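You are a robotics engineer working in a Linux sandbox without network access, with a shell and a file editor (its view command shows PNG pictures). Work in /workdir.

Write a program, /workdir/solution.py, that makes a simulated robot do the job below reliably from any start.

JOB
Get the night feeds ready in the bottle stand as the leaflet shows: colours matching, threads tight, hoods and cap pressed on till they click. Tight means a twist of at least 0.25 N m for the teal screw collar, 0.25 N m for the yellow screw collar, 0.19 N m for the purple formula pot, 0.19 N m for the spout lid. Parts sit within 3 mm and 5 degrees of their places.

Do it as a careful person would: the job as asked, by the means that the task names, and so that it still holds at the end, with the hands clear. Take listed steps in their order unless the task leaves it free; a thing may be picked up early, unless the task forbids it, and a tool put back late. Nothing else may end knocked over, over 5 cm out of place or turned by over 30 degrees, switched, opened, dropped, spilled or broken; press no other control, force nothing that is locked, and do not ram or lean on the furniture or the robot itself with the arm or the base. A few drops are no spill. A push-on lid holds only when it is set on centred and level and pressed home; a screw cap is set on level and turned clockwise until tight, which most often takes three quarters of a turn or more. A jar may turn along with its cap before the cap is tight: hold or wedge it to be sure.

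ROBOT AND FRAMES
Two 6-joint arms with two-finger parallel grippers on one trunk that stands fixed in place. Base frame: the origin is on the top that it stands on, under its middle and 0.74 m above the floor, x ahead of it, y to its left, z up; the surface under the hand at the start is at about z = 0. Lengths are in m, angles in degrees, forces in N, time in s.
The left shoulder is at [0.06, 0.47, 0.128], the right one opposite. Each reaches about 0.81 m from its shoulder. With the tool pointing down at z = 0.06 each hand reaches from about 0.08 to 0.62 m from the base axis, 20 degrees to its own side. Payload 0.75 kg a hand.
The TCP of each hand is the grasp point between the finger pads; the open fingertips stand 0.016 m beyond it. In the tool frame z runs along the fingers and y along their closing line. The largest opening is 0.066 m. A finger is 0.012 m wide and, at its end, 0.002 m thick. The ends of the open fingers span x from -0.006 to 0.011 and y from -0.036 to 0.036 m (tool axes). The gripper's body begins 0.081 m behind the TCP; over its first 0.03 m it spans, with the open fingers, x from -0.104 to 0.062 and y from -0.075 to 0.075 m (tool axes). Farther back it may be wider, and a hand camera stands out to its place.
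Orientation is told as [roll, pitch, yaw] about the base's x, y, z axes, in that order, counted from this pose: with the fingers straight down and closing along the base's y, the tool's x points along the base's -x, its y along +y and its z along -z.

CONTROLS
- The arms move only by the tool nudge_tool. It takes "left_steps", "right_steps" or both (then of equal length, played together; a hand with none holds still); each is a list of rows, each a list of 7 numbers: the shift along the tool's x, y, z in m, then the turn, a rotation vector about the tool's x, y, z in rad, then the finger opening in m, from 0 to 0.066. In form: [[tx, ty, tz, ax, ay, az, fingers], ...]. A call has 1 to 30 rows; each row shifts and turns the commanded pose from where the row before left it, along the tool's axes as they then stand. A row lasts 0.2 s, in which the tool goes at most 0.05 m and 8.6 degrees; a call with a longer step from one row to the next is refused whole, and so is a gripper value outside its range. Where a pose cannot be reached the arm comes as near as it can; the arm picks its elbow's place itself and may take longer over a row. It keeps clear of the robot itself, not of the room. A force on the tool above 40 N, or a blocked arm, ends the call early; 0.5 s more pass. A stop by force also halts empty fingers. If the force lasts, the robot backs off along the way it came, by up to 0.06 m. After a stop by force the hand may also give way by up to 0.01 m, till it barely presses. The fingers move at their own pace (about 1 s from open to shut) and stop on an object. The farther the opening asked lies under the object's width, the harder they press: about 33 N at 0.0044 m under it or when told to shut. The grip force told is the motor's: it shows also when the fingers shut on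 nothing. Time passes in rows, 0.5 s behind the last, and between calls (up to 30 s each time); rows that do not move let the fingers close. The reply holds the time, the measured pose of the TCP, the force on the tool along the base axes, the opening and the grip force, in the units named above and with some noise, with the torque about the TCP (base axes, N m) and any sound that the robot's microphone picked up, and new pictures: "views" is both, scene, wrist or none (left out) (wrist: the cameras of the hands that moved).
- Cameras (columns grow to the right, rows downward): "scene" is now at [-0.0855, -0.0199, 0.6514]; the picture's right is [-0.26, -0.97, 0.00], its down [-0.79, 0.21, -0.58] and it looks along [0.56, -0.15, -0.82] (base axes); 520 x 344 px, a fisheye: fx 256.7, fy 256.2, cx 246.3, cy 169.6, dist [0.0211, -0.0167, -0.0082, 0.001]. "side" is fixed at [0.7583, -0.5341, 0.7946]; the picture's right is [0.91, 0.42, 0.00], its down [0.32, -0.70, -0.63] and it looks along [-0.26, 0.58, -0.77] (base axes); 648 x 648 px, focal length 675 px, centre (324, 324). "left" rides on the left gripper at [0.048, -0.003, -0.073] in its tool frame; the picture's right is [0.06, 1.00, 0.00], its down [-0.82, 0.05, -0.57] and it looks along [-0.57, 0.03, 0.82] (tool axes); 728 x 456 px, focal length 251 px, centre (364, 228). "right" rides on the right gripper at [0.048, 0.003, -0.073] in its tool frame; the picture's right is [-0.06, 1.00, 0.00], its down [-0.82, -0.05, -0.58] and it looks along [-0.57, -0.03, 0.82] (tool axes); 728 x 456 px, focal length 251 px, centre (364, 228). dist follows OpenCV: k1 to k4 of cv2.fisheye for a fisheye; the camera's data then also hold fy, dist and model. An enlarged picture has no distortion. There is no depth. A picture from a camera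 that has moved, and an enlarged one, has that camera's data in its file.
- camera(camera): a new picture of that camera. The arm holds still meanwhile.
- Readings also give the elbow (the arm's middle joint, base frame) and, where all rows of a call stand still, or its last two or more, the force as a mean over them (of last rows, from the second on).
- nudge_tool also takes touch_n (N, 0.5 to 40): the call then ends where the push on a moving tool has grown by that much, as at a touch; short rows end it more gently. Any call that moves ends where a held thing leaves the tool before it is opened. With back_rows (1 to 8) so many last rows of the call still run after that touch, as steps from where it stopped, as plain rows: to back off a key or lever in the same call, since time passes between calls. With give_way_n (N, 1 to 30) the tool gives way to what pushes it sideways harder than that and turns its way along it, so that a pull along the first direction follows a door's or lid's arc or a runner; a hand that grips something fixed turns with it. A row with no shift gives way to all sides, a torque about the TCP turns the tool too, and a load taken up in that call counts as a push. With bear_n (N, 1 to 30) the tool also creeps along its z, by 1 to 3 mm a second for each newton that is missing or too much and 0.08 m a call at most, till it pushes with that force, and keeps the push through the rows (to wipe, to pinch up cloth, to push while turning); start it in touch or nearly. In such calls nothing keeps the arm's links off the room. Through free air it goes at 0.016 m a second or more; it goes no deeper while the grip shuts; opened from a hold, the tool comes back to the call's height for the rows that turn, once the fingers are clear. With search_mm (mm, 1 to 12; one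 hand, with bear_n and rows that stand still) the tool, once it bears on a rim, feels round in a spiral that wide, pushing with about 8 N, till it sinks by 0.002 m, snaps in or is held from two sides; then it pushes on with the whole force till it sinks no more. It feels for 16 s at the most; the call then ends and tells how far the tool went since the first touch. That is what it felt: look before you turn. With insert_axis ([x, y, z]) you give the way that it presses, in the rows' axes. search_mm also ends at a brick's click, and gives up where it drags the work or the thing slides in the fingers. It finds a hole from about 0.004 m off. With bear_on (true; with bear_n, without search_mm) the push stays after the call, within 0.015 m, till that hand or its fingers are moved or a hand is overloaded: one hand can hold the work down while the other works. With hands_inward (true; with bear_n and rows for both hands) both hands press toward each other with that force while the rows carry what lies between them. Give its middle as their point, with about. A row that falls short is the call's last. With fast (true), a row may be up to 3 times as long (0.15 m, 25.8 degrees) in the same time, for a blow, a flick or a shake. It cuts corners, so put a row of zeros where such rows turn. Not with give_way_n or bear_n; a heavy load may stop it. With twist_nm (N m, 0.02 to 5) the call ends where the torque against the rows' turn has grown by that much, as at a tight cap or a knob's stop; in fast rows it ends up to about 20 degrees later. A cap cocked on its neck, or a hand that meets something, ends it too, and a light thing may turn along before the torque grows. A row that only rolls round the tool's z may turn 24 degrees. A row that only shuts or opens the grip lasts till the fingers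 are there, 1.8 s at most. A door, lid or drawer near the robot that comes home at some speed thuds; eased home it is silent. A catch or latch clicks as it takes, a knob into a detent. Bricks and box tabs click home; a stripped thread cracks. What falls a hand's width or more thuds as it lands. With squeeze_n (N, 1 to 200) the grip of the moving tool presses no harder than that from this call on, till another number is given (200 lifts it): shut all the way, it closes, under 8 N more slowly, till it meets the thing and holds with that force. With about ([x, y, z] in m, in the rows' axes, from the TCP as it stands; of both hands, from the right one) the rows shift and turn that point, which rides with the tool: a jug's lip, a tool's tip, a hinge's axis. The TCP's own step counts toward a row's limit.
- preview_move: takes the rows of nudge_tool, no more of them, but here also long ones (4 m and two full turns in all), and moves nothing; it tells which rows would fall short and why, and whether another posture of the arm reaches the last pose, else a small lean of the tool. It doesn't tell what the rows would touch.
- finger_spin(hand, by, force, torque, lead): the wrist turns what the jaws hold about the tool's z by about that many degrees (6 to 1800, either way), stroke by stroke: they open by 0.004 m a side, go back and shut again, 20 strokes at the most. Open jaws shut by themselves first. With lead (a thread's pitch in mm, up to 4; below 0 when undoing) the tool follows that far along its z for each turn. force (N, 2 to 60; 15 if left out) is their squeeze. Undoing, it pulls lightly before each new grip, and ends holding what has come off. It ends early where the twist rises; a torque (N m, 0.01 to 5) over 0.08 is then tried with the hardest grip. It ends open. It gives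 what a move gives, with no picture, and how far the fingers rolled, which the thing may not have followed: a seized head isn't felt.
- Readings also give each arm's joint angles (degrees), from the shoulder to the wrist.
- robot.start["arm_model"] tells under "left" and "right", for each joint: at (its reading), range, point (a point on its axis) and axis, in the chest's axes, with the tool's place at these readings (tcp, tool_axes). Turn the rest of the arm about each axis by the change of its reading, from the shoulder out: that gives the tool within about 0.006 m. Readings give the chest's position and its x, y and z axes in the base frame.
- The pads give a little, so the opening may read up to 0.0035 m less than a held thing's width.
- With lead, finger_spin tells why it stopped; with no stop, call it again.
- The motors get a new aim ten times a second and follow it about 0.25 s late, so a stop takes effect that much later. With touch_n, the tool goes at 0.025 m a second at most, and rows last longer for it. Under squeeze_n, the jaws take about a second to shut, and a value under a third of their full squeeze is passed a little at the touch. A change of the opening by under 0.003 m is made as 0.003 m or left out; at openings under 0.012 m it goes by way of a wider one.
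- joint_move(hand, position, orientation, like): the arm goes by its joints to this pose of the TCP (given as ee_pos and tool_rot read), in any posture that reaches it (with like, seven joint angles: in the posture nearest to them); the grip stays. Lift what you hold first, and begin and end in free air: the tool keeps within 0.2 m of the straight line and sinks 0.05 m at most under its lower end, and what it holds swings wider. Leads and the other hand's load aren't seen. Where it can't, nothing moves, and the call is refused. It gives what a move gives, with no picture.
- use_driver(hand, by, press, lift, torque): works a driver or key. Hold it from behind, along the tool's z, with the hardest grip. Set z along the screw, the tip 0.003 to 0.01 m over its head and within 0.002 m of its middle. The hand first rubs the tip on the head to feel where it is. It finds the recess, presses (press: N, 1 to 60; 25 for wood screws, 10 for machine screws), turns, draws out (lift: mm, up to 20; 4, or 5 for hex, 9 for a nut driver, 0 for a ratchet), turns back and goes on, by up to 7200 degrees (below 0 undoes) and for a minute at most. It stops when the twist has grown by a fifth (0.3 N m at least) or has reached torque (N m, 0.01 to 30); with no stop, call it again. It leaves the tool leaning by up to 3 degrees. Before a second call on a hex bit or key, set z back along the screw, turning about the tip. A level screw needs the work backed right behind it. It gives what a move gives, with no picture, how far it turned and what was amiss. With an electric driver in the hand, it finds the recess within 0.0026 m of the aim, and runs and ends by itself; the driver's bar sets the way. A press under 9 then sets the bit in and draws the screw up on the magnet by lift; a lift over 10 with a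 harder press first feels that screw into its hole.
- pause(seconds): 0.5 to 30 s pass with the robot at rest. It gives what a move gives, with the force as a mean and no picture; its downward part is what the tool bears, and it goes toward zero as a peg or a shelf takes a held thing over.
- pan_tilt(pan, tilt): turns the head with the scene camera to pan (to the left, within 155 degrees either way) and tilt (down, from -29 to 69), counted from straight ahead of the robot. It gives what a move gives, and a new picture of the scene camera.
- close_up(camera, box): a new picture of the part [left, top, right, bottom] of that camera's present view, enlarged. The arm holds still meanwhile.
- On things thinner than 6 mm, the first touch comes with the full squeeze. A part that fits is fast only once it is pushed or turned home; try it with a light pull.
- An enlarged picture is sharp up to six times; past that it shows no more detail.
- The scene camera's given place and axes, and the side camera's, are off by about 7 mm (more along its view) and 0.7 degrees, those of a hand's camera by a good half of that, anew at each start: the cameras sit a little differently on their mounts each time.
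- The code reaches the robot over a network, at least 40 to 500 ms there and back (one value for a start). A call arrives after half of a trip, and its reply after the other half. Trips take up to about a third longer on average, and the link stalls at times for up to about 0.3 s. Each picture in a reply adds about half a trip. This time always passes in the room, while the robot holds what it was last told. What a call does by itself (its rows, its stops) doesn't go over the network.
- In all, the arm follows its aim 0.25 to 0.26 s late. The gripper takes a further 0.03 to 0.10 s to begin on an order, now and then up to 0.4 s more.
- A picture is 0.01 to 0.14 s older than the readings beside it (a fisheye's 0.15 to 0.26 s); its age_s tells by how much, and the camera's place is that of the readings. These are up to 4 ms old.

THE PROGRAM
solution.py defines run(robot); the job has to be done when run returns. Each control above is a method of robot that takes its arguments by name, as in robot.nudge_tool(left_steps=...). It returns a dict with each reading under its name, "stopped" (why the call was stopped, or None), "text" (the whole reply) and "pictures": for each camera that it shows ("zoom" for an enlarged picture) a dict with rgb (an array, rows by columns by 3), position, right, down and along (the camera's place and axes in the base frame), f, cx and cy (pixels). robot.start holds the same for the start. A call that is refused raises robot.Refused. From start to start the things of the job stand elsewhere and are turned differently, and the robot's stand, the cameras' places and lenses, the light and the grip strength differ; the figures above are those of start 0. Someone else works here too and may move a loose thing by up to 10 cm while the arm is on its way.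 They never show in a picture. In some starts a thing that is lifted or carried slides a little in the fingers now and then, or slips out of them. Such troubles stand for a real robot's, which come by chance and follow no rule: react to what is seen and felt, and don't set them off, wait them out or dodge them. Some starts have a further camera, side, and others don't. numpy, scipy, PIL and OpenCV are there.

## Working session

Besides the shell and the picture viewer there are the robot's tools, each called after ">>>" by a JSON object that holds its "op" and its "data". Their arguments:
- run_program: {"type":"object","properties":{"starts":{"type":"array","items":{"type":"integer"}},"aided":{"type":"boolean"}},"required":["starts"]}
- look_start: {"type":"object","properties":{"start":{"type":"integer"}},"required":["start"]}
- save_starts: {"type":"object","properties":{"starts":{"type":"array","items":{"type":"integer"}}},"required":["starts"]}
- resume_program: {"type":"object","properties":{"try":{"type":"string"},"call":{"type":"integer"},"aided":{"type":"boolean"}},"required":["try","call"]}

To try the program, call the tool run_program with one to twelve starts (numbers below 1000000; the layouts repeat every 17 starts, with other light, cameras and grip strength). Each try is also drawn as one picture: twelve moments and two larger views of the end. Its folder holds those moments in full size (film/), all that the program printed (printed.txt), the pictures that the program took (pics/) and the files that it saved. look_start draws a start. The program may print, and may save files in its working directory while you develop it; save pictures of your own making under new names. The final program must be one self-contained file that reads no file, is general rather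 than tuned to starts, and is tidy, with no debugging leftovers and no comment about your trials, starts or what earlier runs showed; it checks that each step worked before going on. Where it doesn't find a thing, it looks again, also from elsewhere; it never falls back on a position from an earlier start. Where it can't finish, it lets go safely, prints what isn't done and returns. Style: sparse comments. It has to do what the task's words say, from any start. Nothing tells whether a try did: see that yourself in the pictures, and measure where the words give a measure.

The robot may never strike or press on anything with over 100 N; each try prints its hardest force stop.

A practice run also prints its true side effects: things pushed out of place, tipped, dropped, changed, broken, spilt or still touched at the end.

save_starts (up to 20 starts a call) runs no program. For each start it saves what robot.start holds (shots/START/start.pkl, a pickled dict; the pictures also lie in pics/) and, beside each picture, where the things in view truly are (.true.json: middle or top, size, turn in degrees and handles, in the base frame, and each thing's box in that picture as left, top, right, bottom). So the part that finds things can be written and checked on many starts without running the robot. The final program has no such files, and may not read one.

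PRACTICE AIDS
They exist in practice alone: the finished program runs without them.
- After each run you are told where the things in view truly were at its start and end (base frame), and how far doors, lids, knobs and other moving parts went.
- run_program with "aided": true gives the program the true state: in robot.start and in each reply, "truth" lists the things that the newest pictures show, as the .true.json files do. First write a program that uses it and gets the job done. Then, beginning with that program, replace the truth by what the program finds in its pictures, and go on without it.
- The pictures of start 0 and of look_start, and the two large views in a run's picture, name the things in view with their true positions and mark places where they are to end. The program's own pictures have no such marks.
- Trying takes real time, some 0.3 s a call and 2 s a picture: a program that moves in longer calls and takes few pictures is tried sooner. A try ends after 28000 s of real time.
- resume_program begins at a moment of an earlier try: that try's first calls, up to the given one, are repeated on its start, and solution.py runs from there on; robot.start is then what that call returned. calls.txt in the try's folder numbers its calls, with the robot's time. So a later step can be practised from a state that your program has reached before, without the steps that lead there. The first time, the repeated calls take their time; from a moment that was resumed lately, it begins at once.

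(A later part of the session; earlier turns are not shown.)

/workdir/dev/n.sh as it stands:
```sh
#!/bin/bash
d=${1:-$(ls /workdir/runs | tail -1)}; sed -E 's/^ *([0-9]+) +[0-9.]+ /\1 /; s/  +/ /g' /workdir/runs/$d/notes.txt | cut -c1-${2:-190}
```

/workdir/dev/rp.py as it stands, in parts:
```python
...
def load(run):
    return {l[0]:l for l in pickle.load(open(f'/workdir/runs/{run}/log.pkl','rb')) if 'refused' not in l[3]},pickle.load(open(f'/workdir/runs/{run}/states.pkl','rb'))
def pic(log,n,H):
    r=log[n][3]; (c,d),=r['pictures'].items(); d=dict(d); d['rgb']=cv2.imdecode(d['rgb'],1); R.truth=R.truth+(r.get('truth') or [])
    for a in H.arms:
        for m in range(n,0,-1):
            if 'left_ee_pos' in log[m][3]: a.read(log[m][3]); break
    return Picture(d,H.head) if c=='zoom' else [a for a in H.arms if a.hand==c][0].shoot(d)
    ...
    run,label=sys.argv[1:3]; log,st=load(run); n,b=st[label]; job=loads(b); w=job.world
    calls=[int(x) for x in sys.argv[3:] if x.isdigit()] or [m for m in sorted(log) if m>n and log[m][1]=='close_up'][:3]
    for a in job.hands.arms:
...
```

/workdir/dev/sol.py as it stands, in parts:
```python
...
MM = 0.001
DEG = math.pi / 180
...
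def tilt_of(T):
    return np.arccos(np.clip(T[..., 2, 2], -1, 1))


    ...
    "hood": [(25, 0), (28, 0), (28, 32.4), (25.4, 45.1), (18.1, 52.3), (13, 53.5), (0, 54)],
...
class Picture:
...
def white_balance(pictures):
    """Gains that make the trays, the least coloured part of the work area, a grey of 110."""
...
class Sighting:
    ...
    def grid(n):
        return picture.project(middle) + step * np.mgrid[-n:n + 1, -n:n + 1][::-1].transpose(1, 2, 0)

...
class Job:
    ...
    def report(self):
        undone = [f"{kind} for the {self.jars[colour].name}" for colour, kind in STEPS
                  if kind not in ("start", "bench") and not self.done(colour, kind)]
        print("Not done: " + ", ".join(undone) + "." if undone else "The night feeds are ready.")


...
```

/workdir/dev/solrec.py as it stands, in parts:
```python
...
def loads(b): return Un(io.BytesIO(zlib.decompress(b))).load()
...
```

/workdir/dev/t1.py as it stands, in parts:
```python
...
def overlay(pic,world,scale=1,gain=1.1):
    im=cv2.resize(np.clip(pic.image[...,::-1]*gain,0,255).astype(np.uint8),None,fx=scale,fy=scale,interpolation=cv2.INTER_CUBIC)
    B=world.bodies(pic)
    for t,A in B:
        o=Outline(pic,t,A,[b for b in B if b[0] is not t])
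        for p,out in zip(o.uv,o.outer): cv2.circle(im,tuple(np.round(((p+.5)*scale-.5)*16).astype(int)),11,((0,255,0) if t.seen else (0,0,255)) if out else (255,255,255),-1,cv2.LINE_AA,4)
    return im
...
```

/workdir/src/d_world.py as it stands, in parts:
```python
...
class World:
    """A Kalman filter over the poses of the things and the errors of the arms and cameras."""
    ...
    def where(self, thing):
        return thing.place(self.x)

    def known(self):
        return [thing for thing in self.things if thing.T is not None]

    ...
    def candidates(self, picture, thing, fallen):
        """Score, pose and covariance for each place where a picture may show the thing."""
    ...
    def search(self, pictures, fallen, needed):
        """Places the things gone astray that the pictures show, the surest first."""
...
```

```bash
cd /workdir/dev && grep close_up ../runs/026_start1/calls.txt | head -3; python - <<'E'
from rp import *
log,st=load('026_start1'); job=loads(st['rec0'][1]); w=job.world; H=job.hands
calls=[m for m in sorted(log) if log[m][1]=='close_up'][:3]
raw=[]
for m in calls:
    d=dict(log[m][3]['pictures']['zoom']); d['rgb']=cv2.imdecode(d['rgb'],1); raw.append(d)
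H.head.balance=white_balance([Picture(d,H.head) for d in raw]); ps=[Picture(d,H.head) for d in raw]
t=job.jars['teal']
for fallen in (0,1):
    for s,T,_ in w.candidates(ps[2],t,fallen): print(fallen,round(s,2),T[:3,3]/MM,round(tilt_of(T)/DEG))
w.search(ps,False,.7); print([(t.name,round(t.score,2)) for t in w.known()])
log,st=load('026_start2'); job=loads(st['yellow-vent-1'][1]); w=job.world
p=pic(log,171,job.hands); print(report(w,[t for t in w.known() if t.kind in('vent','peg','base pot','teat')]).replace('|','\n'))
grid([overlay(ps[2],World(),1.2),overlay(p,w,1.2)],2,'m.png')
E
```

```text
6 12.7 s close_up
7 13.1 s close_up
8 13.5 s close_up
0 0.69 [452.7 -307.3 4.0] 0
0 0.69 [452.7 -307.3 4.0] 0
1 0.69 [449.3 -305.5 103.6] 179
1 0.69 [452.7 -307.3 4.0] 0
1 0.71 [450.0 -305.9 102.9] 179
1 0.69 [452.7 -307.3 4.0] 0
[('teal ring', np.float64(0.75)), ('pink ring', np.float64(0.8)), ('yellow ring', np.float64(0.83)), ('yellow bottle', np.float64(0.76)), ('blue vent', np.float64(0.85)), ('cream teat', np.float64(0.85)), ('cream teat', np.float64(0.83)), ('teal collar', np.float64(0.84)), ('yellow collar', np.float64(0.86)), ('teal hood', np.float64(0.83)), ('yellow hood', np.float64(0.87)), ('pink base pot', np.float64(0.75)), ('purple top pot', np.float64(0.78)), ('white lid', np.float64(0.75)), ('orange cap', np.float64(0.81))]
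vent UNSEEN s0.00/6 t0.1 true[509, -35, 85] err[-15.9 -5.4 -0.9] T0 y153 
 vent s0.81/78 t76.7 true[631, -182, 15] err[-17.8 -5.1 -1.1] T79 y79 
 teat s0.86/58 t0.0 true[528, -150, 24] err[-16.2 -5.4 0.0] T0 y0 
 teat s0.87/56 t0.0 true[528, -230, 24] err[-16.6 -5.5 0.4] T0 y0 
 pot s0.77/91 t0.2 true[567, -310, 25] err[-17.0 -5.4 -0.9] T0 y90 
 peg UNSEEN s0.81/40 t0.2 [590.5 -155.5 21.6] 
 peg UNSEEN s0.78/26 t0.1 [593.4 -237.5 21.6]Traceback (most recent call last):
  File "<stdin>", line 14, in <module>
  File "/workdir/dev/t1.py", line 32, in overlay
    B=world.bodies(pic)
  File "/workdir/dev/solrec.py", line 727, in bodies
    view = inv(picture.view(self.x))
               ~~~~~~~~~~~~^^^^^^^^
  File "/workdir/dev/solrec.py", line 341, in view
    return self.camera.view(x, self.told)
           ~~~~~~~~~~~~~~~~^^^^^^^^^^^^^^
  File "/workdir/dev/solrec.py", line 986, in view
    error = x[..., self.at]
            ~^^^^^^^^^^^^^^
IndexError: index 0 is out of bounds for axis 0 with size 0
```

View /workdir/dev/m.png

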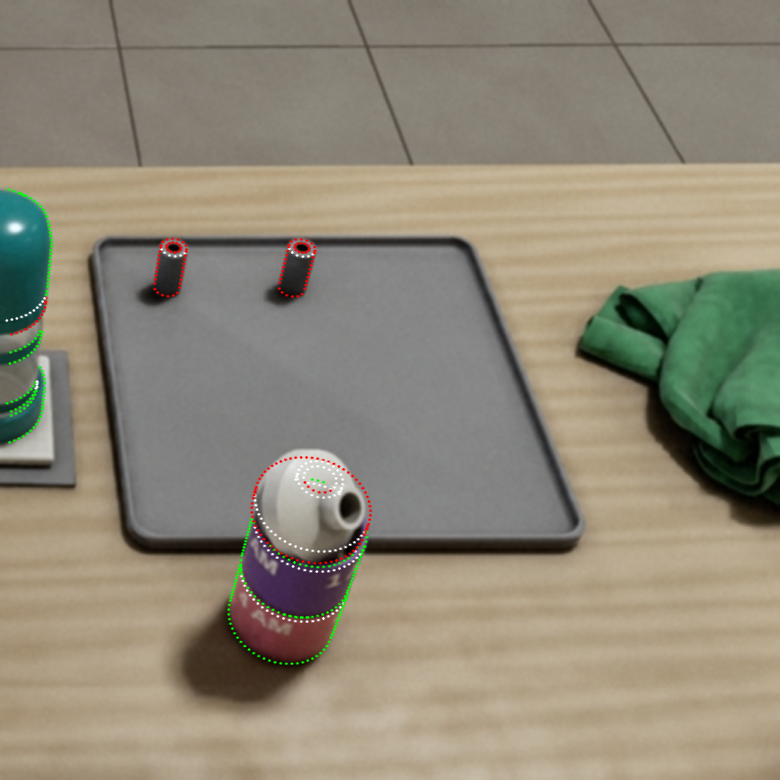

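```bash
cd /workdir/dev && python - <<'E'
from rp import *
log,st=load('026_start2'); job=loads(st['yellow-vent-1'][1]); w=job.world
p=pic(log,171,job.hands); a=overlay(p,w,2.2)[300:860,130:830]
print([(m,log[m][1],list(log[m][3]['pictures'])) for m in range(8,27) if log[m][3].get('pictures')])
im=cv2.imdecode(log[14][3]['pictures']['right']['rgb'],1)[...,::-1]
grid([a,cv2.resize(im,None,fx=1.2,fy=1.2)],2,'m.png')
t=[t for t in w.known() if t.kind=='vent' and t.holder is None][0]; T=w.where(t); print(T[:3,3]/MM,T[:3,2]*100)
E
```

```text
[(8, 'close_up', ['zoom']), (11, 'camera', ['right']), (12, 'camera', ['right']), (15, 'camera', ['right']), (20, 'camera', ['left']), (21, 'camera', ['left']), (24, 'camera', ['left'])]Traceback (most recent call last):
  File "<stdin>", line 5, in <module>
KeyError: 'right'
```

View /workdir/dev/m.png

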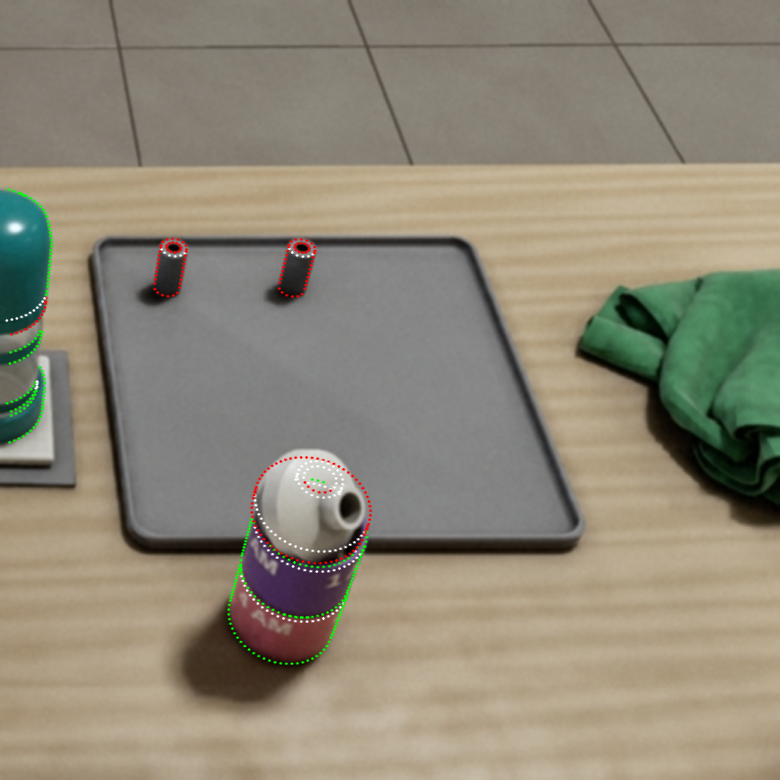

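```bash
cd /workdir/dev && python - <<'E'
from rp import *
log,st=load('026_start2'); job=loads(st['yellow-vent-1'][1]); w=job.world
p=pic(log,171,job.hands); a=overlay(p,w,2.2)[300:860,130:830]
im=cv2.imdecode(log[12][3]['pictures']['right']['rgb'],1)[...,::-1]
grid([a,cv2.resize(im[150:400,200:520],None,fx=2.2,fy=2.2)],2,'m.png')
t=[t for t in w.known() if t.kind=='vent' and t.holder is None][0]; T=w.where(t); print(T[:3,3]/MM,T[:3,2]*100)
E
```

```text
[574.4 -180.5 4.5] [95.9 -16.3 23.1]
```

View /workdir/dev/m.png

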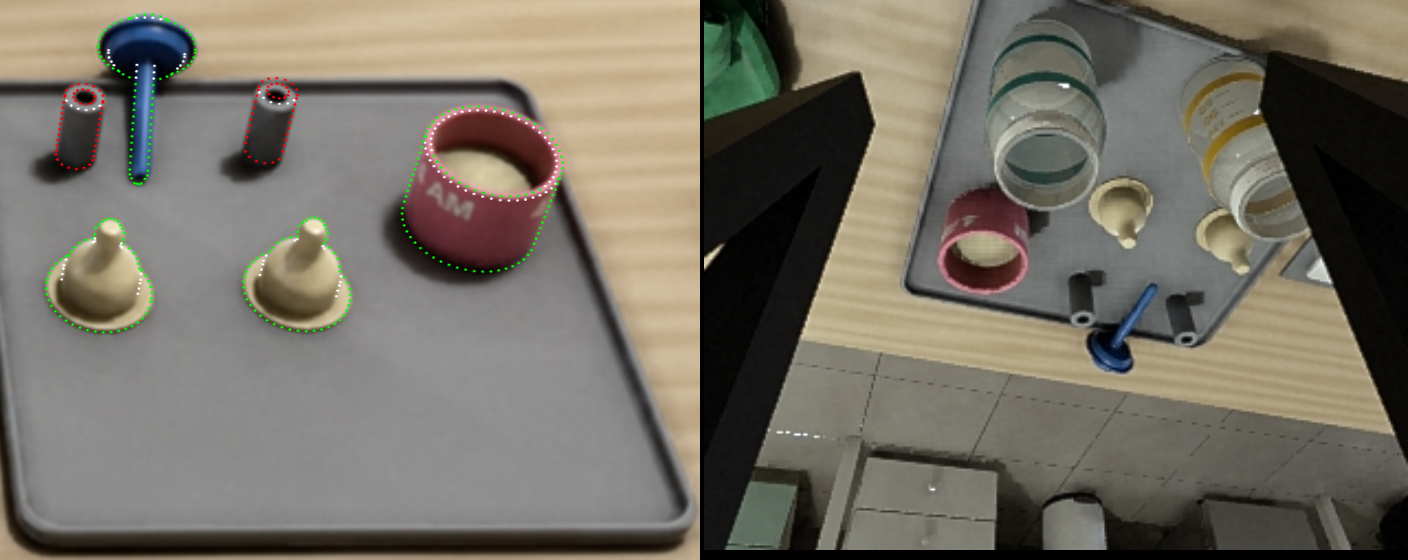

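```bash
cd /workdir && for r in 026_start3 026_start1 026_start2; do echo == $r; dev/n.sh $r 175 | grep -B4 -A9 "left the tool;\|is not where\|did not close" | grep -v "SNAP\|trim\|SETBACK.*left the\|glide\|RECOV\|^--" | sed -E 's/MISSED.*//; s/TEXT (.*): the held.*/SLIP \1/; s/\| .*//' | head -42; done
```

```text
== 026_start3
26 ring s0.73/64 t0.1 [513.7 -42.1 22.1] 
26 PLAN teal bottle right 35 w40 23.0
29 look bottle UNSEEN s0.29/98 t0.0 true[492, -309, 54] err[-42.3 -7.8 0.0] T0 y90 
29 SETBACK ('teal', 'start') the teal bottle is not where it was
34 bottle s0.78/100 t0.0 true[492, -309, 54] err[-0.8 -6.8 -0.0] T0 y90 
34 PLAN teal bottle right 35 w40 23.0
37 look bottle s0.79/110 t0.0 true[492, -309, 54] err[-1.1 -6.5 -0.0] T0 y90 
39 look bottle s0.83/126 t0.0 true[492, -309, 54] err[-0.8 -6.3 -0.0] T0 y90 
64 look bottle s0.82/131 t0.0 true[450, -230, 54] err[1.1 -6.1 0.1] T0 y130 
65 grip 0.031 {'squeeze_n': 25} 0.0414 22.7
67 look bottle s0.83/120 t0.8 true[451, -232, 84] err[1.7 -5.7 -0.1] T1 y130 
69 SLIP stopped in row 6 (right hand): the held thing left the tool; the commanded pose is now the measured one ['stopped in row 6 (right hand)
70 grip 0.06 {} 0.0596 0.0
76 bottle s0.76/108 t0.0 true[439, -243, 54] err[1.6 -6.3 0.0] T0 y136 
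76 PLAN yellow bottle right 35 w40 stop 20.0
79 look bottle s0.82/110 t0.0 true[439, -243, 54] err[1.4 -6.3 0.0] T0 y136 
185 look vent s0.85/112 t74.9 true[576, -163, 17] err[0.5 -7.7 0.5] T75 y-168 
188 SLIP stopped in row 1 (right hand): the held thing left the tool; the commanded pose is now the measured one ['stopped in row 1 (right hand)
189 grip 0.043 {} 0.0426 0.1
195 bottle UNSEEN s0.80/130 t0.0 true[358, 23, 50] err[3.9 -4.6 0.4] T0 y159 
195 PLAN blue vent right 75 w23 flip 12.0
198 look vent s0.83/105 t75.0 true[578, -164, 17] err[-1.0 -6.6 0.5] T75 y-165 
653 look bottle s0.63/105 t0.1 true[378, 47, 50] err[3.4 -5.7 0.1] T0 y154 
654 grip 0.0464 {'squeeze_n': 25} 0.0533 22.0
656 look bottle s0.63/106 t1.1 true[378, 46, 77] err[2.7 -5.3 -0.3] T1 y153 
658 SLIP stopped in row 7 (right hand): the held thing left the tool; the commanded pose is now the measured one ['stopped in row 7 (right hand)
659 grip 0.066 {} 0.0657 0.1
673 bottle s0.68/64 t0.3 true[421, 21, 50] err[3.0 -8.2 2.6] T0 y150 
673 PLAN teal bottle right 30 w55 23.0
676 look bottle s0.61/108 t0.2 true[421, 21, 50] err[3.1 -6.2 0.8] T0 y150 
== 026_start1
381 look hood s0.73/187 t0.1 true[424, 328, 31] err[-0.5 1.8 0.5] T0 y0 
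384 grip 0.047 {'squeeze_n': 25} 0.0495 18.5
384 SETBACK ('yellow', 'hood') the fingers did not close on the yellow hood
385 grip 0.066 {} 0.0655 0.0
391 bottle UNSEEN s0.82/36 t0.1 true[509, 135, 62] err[0.1 1.3 0.0] T0 y-67 
391 PLAN yellow hood left 15 w56 22.0
394 look hood s0.83/133 t0.1 true[424, 329, 31] err[-0.3 0.8 0.6] T0 y0 
396 look hood s0.81/157 t0.1 true[424, 329, 31] err[-0.3 0.9 0.5] T0 y0 
440 look pot s0.81/208 t0.3 true[567, -310, 25] err[0.5 0.7 -0.7] T0 y90 
441 grip 0.045 {'squeeze_n': 25} 0.0515 22.0
443 look pot s0.78/155 t1.0 true[565, -310, 53] err[0.5 0.2 -0.9] T1 y90 
445 SLIP stopped in row 8 (right hand): the held thing left the tool; the commanded pose is now the measured one ['stopped in row 8 (right hand)
446 grip 0.066 {} 0.0658 0.0
452 pot s0.81/93 t0.0 true[562, -294, 25] err[-0.2 1.5 -0.1] T0 y106 
452 PLAN pink base pot right 35 w54 22.0
455 look pot s0.83/141 t0.0 true[562, -294, 25] err[0.2 1.4 -0.2] T0 y106 
== 026_start2
57 SITS teal bottle [1.0 0.2 0.2] 0.0
57 PLAN yellow bottle right 30 w40 stop 20.0
60 look bottle UNSEEN s0.04/108 t0.0 true[468, -231, 54] err[-47.1 22.3 0.1] T0 y-104 
60 SETBACK ('yellow', 'start') the yellow bottle is not where it was
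65 bottle s0.76/108 t0.1 true[468, -231, 54] err[-16.6 -4.5 -0.0] T0 y-104 
65 PLAN yellow bottle right 25 w40 stop 20.0
68 look bottle s0.73/106 t0.1 true[468, -231, 54] err[-16.6 -4.5 -0.0] T0 y-104 
70 look bottle s0.78/122 t0.1 true[468, -231, 54] err[-16.6 -4.4 0.0] T0 y-104 
```

```bash
cd /workdir && wc -l src/* && ls dev && cat dev/build.sh
```

```text
  169 src/a_geometry.py
  138 src/b_shapes.py
  269 src/c_vision.py
  374 src/d_world.py
  277 src/e_arm.py
  197 src/f_plan.py
  400 src/g_hands.py
  137 src/h_job.py
 1961 total
build.sh
cal0.pkl
col.py
d1.txt
d2.txt
dry.py
e1.py
e2.py
e3.py
e3m.py
e4m.py
e5m.py
ecommon.py
ed.py
fing.py
fing2.py
fit0.py
geom.py
hm.py
j.py
j1.py
j2.py
j3.py
j4.py
kin.py
logs.py
m.png
m.py
m2.png
mont.py
n.sh
n.txt
o0.png
o1.png
o10.png
o11.png
o12.png
o13.png
o14.png
o15.png
o2.png
o3.png
o4.png
o5.png
o6.png
o7.png
o8.png
o9.png
overview.py
pair.py
pair2.py
pair3.py
plot.py
rec.py
refine.py
rp.py
rp2.py
shapes0.py
side0.png
side1.png
sol.py
solrec.py
sum.sh
t.py
t1.py
t2.py
v.py
why.py
why2.py
x1.py
x2.py
x3.py
x4.py
x5.py
x6.py
x7.py
x8.py
x9.py
xs.py
xt.py
y1.py
y2.py
#!/bin/bash
# build.sh final | [RESUME="run label"] build.sh extra1.py extra2.py ...
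cd /workdir; if [ "$1" = final ]; then cat src/[a-z]_*.py > solution.py; else (cat src/[a-z]_*.py dev/rec.py; for f in "$@"; do cat dev/$f; done) > solution.py; fi
if [ -n "$RESUME" ]; then python - $RESUME <<'P'
import sys,pickle,base64
l=sys.argv[2]
st=(int(l)-1,pickle.load(open(f'runs/{sys.argv[1]}/est.pkl','rb'))[int(l)]) if l.isdigit() else pickle.load(open(f'runs/{sys.argv[1]}/states.pkl','rb'))[l]
open('solution.py','a').write(f"\nSTATE={base64.b64encode(pickle.dumps(st))!r}\n"); print('resume at call',st[0])
P
fi
cat src/[a-z]_*.py > dev/sol.py; cat src/[a-z]_*.py dev/rec.py > dev/solrec.py; python -m py_compile solution.py && rm -rf __pycache__ && wc -l solution.py
```

```bash
cd /workdir && cat src/a_geometry.py src/b_shapes.py
```

```text
"""Assembles the night feed set in the bottle stand, in the order of the leaflet."""
import itertools
import math
from contextlib import suppress

import cv2
import numpy as np
from scipy.sparse.csgraph import dijkstra
from scipy.spatial.distance import cdist
from scipy.spatial.transform import Rotation

# ---------------------------------------------------------------- geometry

MM = 0.001
DEG = math.pi / 180
UP = np.array([0.0, 0.0, 1.0])
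R_DOWN = np.diag([-1.0, 1.0, -1.0])


def norm(v):
    return np.linalg.norm(v, axis=-1)


def unit(v):
    return v / np.maximum(norm(v), 1e-12)[..., None]


def rot(v):
    v = np.array(v, float)
    return Rotation.from_rotvec(v.reshape(-1, 3)).as_matrix().reshape(v.shape + (3,))


def rot_about(axis, angle):
    angle = np.asarray(angle, float)
    i, j = (axis + 1) % 3, (axis + 2) % 3
    R = np.zeros(angle.shape + (3, 3))
    R[..., axis, axis] = 1
    R[..., i, i] = R[..., j, j] = np.cos(angle)
    R[..., j, i] = np.sin(angle)
    R[..., i, j] = -R[..., j, i]
    return R


def pose(R=np.eye(3), p=(0, 0, 0)):
    p = np.asarray(p, float)
    T = np.zeros(np.broadcast_shapes(R.shape[:-2], p.shape[:-1]) + (4, 4))
    T[..., :3, :3], T[..., :3, 3], T[..., 3, 3] = R, p, 1
    return T


def inv(T):
    R = np.swapaxes(T[..., :3, :3], -1, -2)
    return pose(R, -(R @ T[..., :3, 3:])[..., 0])


def apply(T, points):
    return points @ np.swapaxes(T[..., :3, :3], -1, -2) + T[..., None, :3, 3]


def moved(T, shift):
    return pose(T[..., :3, :3], T[..., :3, 3] + shift)


def motion(x):
    """The pose for a shift and a rotation vector; offset() is its inverse."""
    return pose(rot(x[..., 3:]), x[..., :3])


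def offset(T):
    turn = Rotation.from_matrix(T[..., :3, :3].reshape(-1, 3, 3)).as_rotvec()
    return np.concatenate([T[..., :3, 3], turn.reshape(T.shape[:-2] + (3,))], -1)


def align(a, b):
    """The least rotation that takes direction a to direction b."""
    v = np.cross(a, b)
    axis = unit(v) if norm(v) > 1e-9 else np.array([1.0, 0.0, 0.0])
    return rot(axis * math.atan2(norm(v), a @ b))


def blend(A, B, shares):
    shares = np.asarray(shares, float)[..., None]
    return pose(A[:3, :3] @ rot(shares * offset(inv(A) @ B)[3:]), A[:3, 3] + shares * (B - A)[:3, 3])


def spun(T, angle):
    return T @ pose(rot_about(2, angle))


def spun_like(T, other):
    """The pose T, turned about its own z to lie as near to the other as it can."""
    return pose(align(other[:3, 2], T[:3, 2]) @ other[:3, :3], T[:3, 3])


def along(T, distance):
    return moved(T, distance * T[..., :3, 2])


def tilt_of(T):
    return np.arccos(np.clip(T[..., 2, 2], -1, 1))


def lean(azimuth, tilt):
    """Tool axes with the fingers tilted from straight down toward the azimuth, camera below."""
    return rot_about(2, azimuth) @ rot_about(1, -np.asarray(tilt)) @ R_DOWN


# ---------------------------------------------------------------- kinematics

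UPPER_ARM, FOREARM, HAND, ELBOW_BEND = 0.30585, 0.30, 0.1997, math.atan2(0.05955, 0.3)
JOINT_LOW = DEG * np.array([-120, -90, 24, -115, 12, -168])
JOINT_HIGH = DEG * np.array([120, 66, 165, 115, 120, 168])
MIRROR = {"left": np.array([-1, 1, 1, -1, 1, -1]), "right": np.ones(6)}


def chain(q):
    """Elbow, wrist, the six joint axes and the tool pose, from the shoulder."""
    frames = [rot_about(2, q[..., 0])]
    for j, axis in enumerate((1, 1, 2, 1, 2), 1):
        frames.append(frames[-1] @ rot_about(axis, q[..., j]))
    elbow = frames[1] @ (UPPER_ARM * np.array([math.sin(ELBOW_BEND), 0, math.cos(ELBOW_BEND)]))
    wrist = elbow + FOREARM * frames[2][..., 2]
    axes = np.stack([F[..., axis] for F, axis in zip(frames, (2, 1, 1, 2, 1, 2))], -2)
    return elbow, wrist, axes, pose(frames[5], wrist + HAND * frames[5][..., 2])


def fk(q):
    return chain(q)[3]


def ik(T):
    """Joint angles with the elbow up; a pose out of reach gets a straight elbow."""
    x, y, z = np.moveaxis(T[..., :3, 3] - HAND * T[..., :3, 2], -1, 0)
    cosine = (x * x + y * y + z * z - UPPER_ARM ** 2 - FOREARM ** 2) / (2 * UPPER_ARM * FOREARM)
    fold = np.arccos(np.clip(cosine, -1, 1))
    q0 = np.arctan2(y, x)
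    rise = np.arctan2(FOREARM * np.sin(fold), UPPER_ARM + FOREARM * np.cos(fold))
    q1 = np.arctan2(np.hypot(x, y), z) - rise - ELBOW_BEND
    q2 = fold + ELBOW_BEND
    M = rot_about(1, -q1 - q2) @ rot_about(2, -q0) @ T[..., :3, :3]
    return np.stack([q0, q1, q2, np.arctan2(M[..., 1, 2], M[..., 0, 2]), tilt_of(M),
                     np.arctan2(M[..., 2, 1], -M[..., 2, 0])], -1)


def leeway(q):
    return np.minimum(q - JOINT_LOW, JOINT_HIGH - q).min(-1)


def mileage(path):
    """Distance gone at each point of a path of joint angles, with turns counted as well."""
    shifts = norm(np.diff(fk(path)[:, :3, 3], axis=0))
    return np.r_[0, np.cumsum(np.maximum(shifts, 0.2 * np.abs(np.diff(path, axis=0)).max(1)))]


def jacobian(q):
    elbow, wrist, axes, T = chain(q)
    pivots = np.array([np.zeros(3), np.zeros(3), elbow, wrist, wrist, wrist])
    return np.vstack([np.cross(axes, T[:3, 3] - pivots).T, axes.T])


def droop(q):
    """How far gravity turns each soft joint past its aim."""
    elbow, wrist, _, T = chain(q)
    out = np.stack([np.cos(q[..., 0]), np.sin(q[..., 0]), 0 * q[..., 0]], -1)
    re, rw, rt = [(p * out).sum(-1) for p in (elbow, wrist, T[..., :3, 3])]
    return DEG * np.stack([0 * re, re + 1.25 * rw + 0.75 * rt, 1.45 * (rt - re),
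                           0 * re, 0.08 + 1.2 * (rt - rw), 0 * re], -1)


# ---------------------------------------------------------------- the parts

class Shape:
    """A solid of revolution. Its rows (radius mm, height mm, flags) run outward along the foot,
    up the outside and in over the top. 'e' marks a visible crease, 'v' an edge too vague to
    go by; 'x' gives the following strip another colour than the part's."""

    def __init__(self, rows):
        self.points = MM * np.array([row[:2] for row in rows], float)
        flags = [row[2] if len(row) > 2 else "" for row in rows]
        self.crease = np.array(["e" in f for f in flags])
        self.vague = np.array(["v" in f for f in flags])
        self.own = np.array(["x" not in f for f in flags[:-1]])
        step = np.diff(self.points, axis=0)
        self.length = norm(step)
        self.normal = np.c_[step[:, 1], -step[:, 0]] / self.length[:, None]
        self.radius, self.height = self.points.max(0)
        self.middle = UP * self.height / 2
        self.bound = math.hypot(self.radius, self.height / 2)
        outer = self.normal[:, 0] > 1e-3
        low, high = self.points[:-1][outer], self.points[1:][outer]
        self.drums = np.c_[np.maximum(low[:, 0], high[:, 0]), low[:, 1], high[:, 1]]
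        levels = np.r_[0.0, np.linspace(0, self.height, 2 + int(self.height / 0.02)),
                       self.drums[self.drums[:, 0].argmax(), 1]]
        radii = [self.radius_at(z) for z in levels]
        radii[0] /= 2
        a = np.arange(10) * math.pi / 5
        self.skin = np.vstack([np.c_[r * np.cos(a), r * np.sin(a), z + 0 * a]
                               for r, z in zip(radii, levels)])

    def radius_at(self, z):
        r, low, high = self.drums.T
        return r[(low - MM <= z) & (z <= high + MM)].max(initial=0)

    def distance(self, points):
        """Signed distance of points (own frame) from the filled solid."""
        r, z = norm(points[:, :2])[:, None], points[:, 2:]
        radius, low, high = self.drums.T
        dr, dz = r - radius, np.maximum(low - z, z - high)
        outside = np.hypot(np.maximum(dr, 0), np.maximum(dz, 0))
        return (outside + np.minimum(np.maximum(dr, dz), 0)).min(1)

    def cast(self, eye, rays):
        """Depth and strip of the nearest hit of each ray (own frame)."""
        p, (nr, nz) = self.points[:-1], self.normal.T
        k = nr * p[:, 0] + nz * (p[:, 1] - eye[2])
        dx, dy, dz = rays[:, 0:1], rays[:, 1:2], rays[:, 2:3]
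        a = nr ** 2 * (dx * dx + dy * dy) - (nz * dz) ** 2
        b = nr ** 2 * (dx * eye[0] + dy * eye[1]) + k * nz * dz
        c = nr ** 2 * (eye[:2] @ eye[:2]) - k ** 2
        with np.errstate(all="ignore"):
            root = np.where(np.abs(nr) < 1e-6, 0.0, np.sqrt(b * b - a * c))
            t = np.stack([(-b - root) / a, (-b + root) / a])
            x, y, z = eye[0] + t * dx, eye[1] + t * dy, eye[2] + t * dz - p[:, 1]
            r = np.hypot(x, y)
            run, off = z * nr - (r - p[:, 0]) * nz, z * nz + (r - p[:, 0]) * nr
            hit = ((t > 0) & (run >= 0) & (run <= self.length) & (np.abs(off) < 1e-6)
                   & (nr * (x * dx + y * dy) + nz * dz * r < 0))
        t = np.where(hit, t, np.inf).min(0)
        return t.min(1), t.argmin(1)

    def edges(self, eye, step):
        """Points and tangents of the outline and the creases as seen from the eye (own frame)."""
        p, n = self.points, self.normal
        rho, phi = max(norm(eye[:2]), 1e-6), math.atan2(eye[1], eye[0])
        facing = n[:, 1] * (eye[2] - p[:-1, 1]) - n[:, 0] * p[:-1, 0]
        points, tangents = [], []
        for i, (r, z) in enumerate(p):
            before, after = max(i - 1, 0), min(i, len(n) - 1)
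            if r < 1e-4 or self.vague[i] or not (self.own[before] or self.own[after]):
                continue
            count = max(12, int(2 * math.pi * r / step))
            a = (np.arange(count) + 0.5) * 2 * math.pi / count
            f0, f1 = [n[k, 0] * rho * np.cos(a) + facing[k] for k in (before, after)]
            convex = n[before, 0] * n[after, 1] - n[before, 1] * n[after, 0] > -1e-9
            keep = (f0 * f1 < 0) & convex
            if self.crease[i] or self.own[before] != self.own[after]:
                keep |= (f0 > 0) & (f1 > 0)
            a = a[keep] + phi
            points.append(np.c_[r * np.cos(a), r * np.sin(a), z + 0 * a])
            tangents.append(np.c_[-np.sin(a), np.cos(a), 0 * a])
        for i in np.nonzero((n[:, 0] > 1e-3) & self.own)[0]:
            cosine, count = -facing[i] / (n[i, 0] * rho), int(self.length[i] / step + 0.6)
            if abs(cosine) >= 1 or count == 0:
                continue
            r, z = (p[i] + (np.arange(count)[:, None] + 0.5) / count * (p[i + 1] - p[i])).T
            for a in (phi + math.acos(cosine), phi - math.acos(cosine)):
                c, s = math.cos(a), math.sin(a)
                points.append(np.c_[r * c, r * s, z])
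                tangents.append(np.tile([-n[i, 1] * c, -n[i, 1] * s, n[i, 0]], (count, 1)))
        return np.vstack(points), np.vstack(tangents)


SHAPES = {kind: Shape(rows) for kind, rows in {
    "ring": [(28, 0), (31.9, 0), (31.9, 19.6), (28.9, 19.6), (27.7, 18.4, "e"), (27.7, 0.1, "x"),
             (0, 0.1)],
    "peg": [(0, 0), (8, 0), (8, 35, "e"), (4.5, 35, "x"), (4.5, 1, "x"), (0, 1)],
    "bottle": [(0, 0, "x"), (24, 0, "x"), (27, 3, "x"), (27, 23.1), (27, 31.2, "x"), (27, 64.3),
               (27, 73.3, "x"), (27, 76, "x"), (25, 81, "x"), (20, 86, "x"), (20, 100, "x"),
               (18, 100, "x"), (18, 86, "x"), (0, 3)],
    "vent": [(0, 0), (2, 0), (3.8, 4), (3.8, 62), (14, 62), (16.5, 66), (16.5, 68.5), (21, 68.5),
             (21, 71), (11.5, 71), (11.5, 79.4), (9.9, 81), (0, 81)],
    "teat": [(12, 0), (21, 0), (21, 2.6), (15.4, 2.6), (15.4, 12.3), (13.6, 18.2), (7.4, 23.7),
             (5.1, 28.2), (5.1, 30.5), (5.8, 35.3), (3.5, 40), (0, 40)],
    "collar": [(22, 0), (27.7, 0), (27.7, 11.4), (24.4, 11.4), (24.4, 19, "e"), (16.1, 19, "e"),
               (16.1, 17)],
    "hood": [(25, 0), (28, 0), (28, 32.4), (25.4, 45.1), (18.1, 52.3), (13, 53.5), (0, 54)],
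    "base pot": [(0, 0), (27, 0), (27, 42, "e"), (24.7, 42, "e"), (24.7, 20, "xv"), (0, 27)],
    "top pot": [(0, 0, "x"), (23, 0, "x"), (23, 8, "x"), (27, 8.1), (27, 50, "e"), (24.5, 50, "e"),
                (24.5, 29, "xv"), (0, 35)],
    "lid": [(0, 0, "x"), (23, 0, "x"), (23, 8, "x"), (27, 8.1), (27, 18.2, "e"), (18.7, 24.6),
            (10.4, 31), (10.4, 38, "e"), (7.5, 38, "e"), (7.5, 28)],
    "cap": [(11, 0), (14, 0), (14, 14.4), (12.6, 16), (0, 16)],
}.items()}

# What each kind sits on, and the height of its foot over that one's (mm): where it may first
# touch, where it comes to rest, and where it is when screwed or pressed home.
SEATS = {kind: (below, touch * MM, rest * MM, home * MM) for kind, below, touch, rest, home in [
    ("bottle", "ring", 19.6, 0, 0), ("vent", "bottle", 38, 31.5, 31.5), ("teat", "vent", 81, 71, 71),
    ("collar", "bottle", 105, 94, 88), ("hood", "collar", 19, 12.3, 11.2),
    ("base pot", "ring", 19.6, 0, 0), ("top pot", "base pot", 42, 38, 34),
    ("lid", "top pot", 50, 46, 42), ("cap", "lid", 38, 30, 28)]}
PITCH = 3 * MM

# Windows of hue (middle, half width), saturation and brightness, with the trays at grey 110.
COLOURS = {
    "teal": (181, 20, 0.33, 2, 22, 999), "yellow": (43.5, 9, 0.55, 2, 40, 999),
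    "pink": (351, 18, 0.30, 0.85, 30, 999), "purple": (274, 32, 0.25, 2, 20, 999),
    "orange": (24, 8, 0.66, 2, 50, 999), "blue": (214, 16, 0.40, 2, 25, 999),
    "cream": (46, 7, 0.16, 0.47, 70, 999), "white": (0, 999, -1, 0.17, 135, 999),
    "grey": (0, 999, -1, 0.19, -99, 150), "shaded cream": (42, 14, 0.10, 0.62, 40, 999),
    "shaded white": (0, 999, -1, 0.30, 40, 999), "wood": (33, 12, 0.22, 0.7, 30, 999),
    "shaded teal": (184, 30, 0.14, 2, 2, 999), "shaded purple": (270, 45, 0.13, 2, 2, 999),
    "shaded yellow": (45, 12, 0.42, 2, 12, 999), "shaded pink": (348, 24, 0.18, 0.9, 10, 999),
    "shaded blue": (214, 22, 0.25, 2, 5, 999), "shaded orange": (22, 11, 0.5, 2, 15, 999),
}
```

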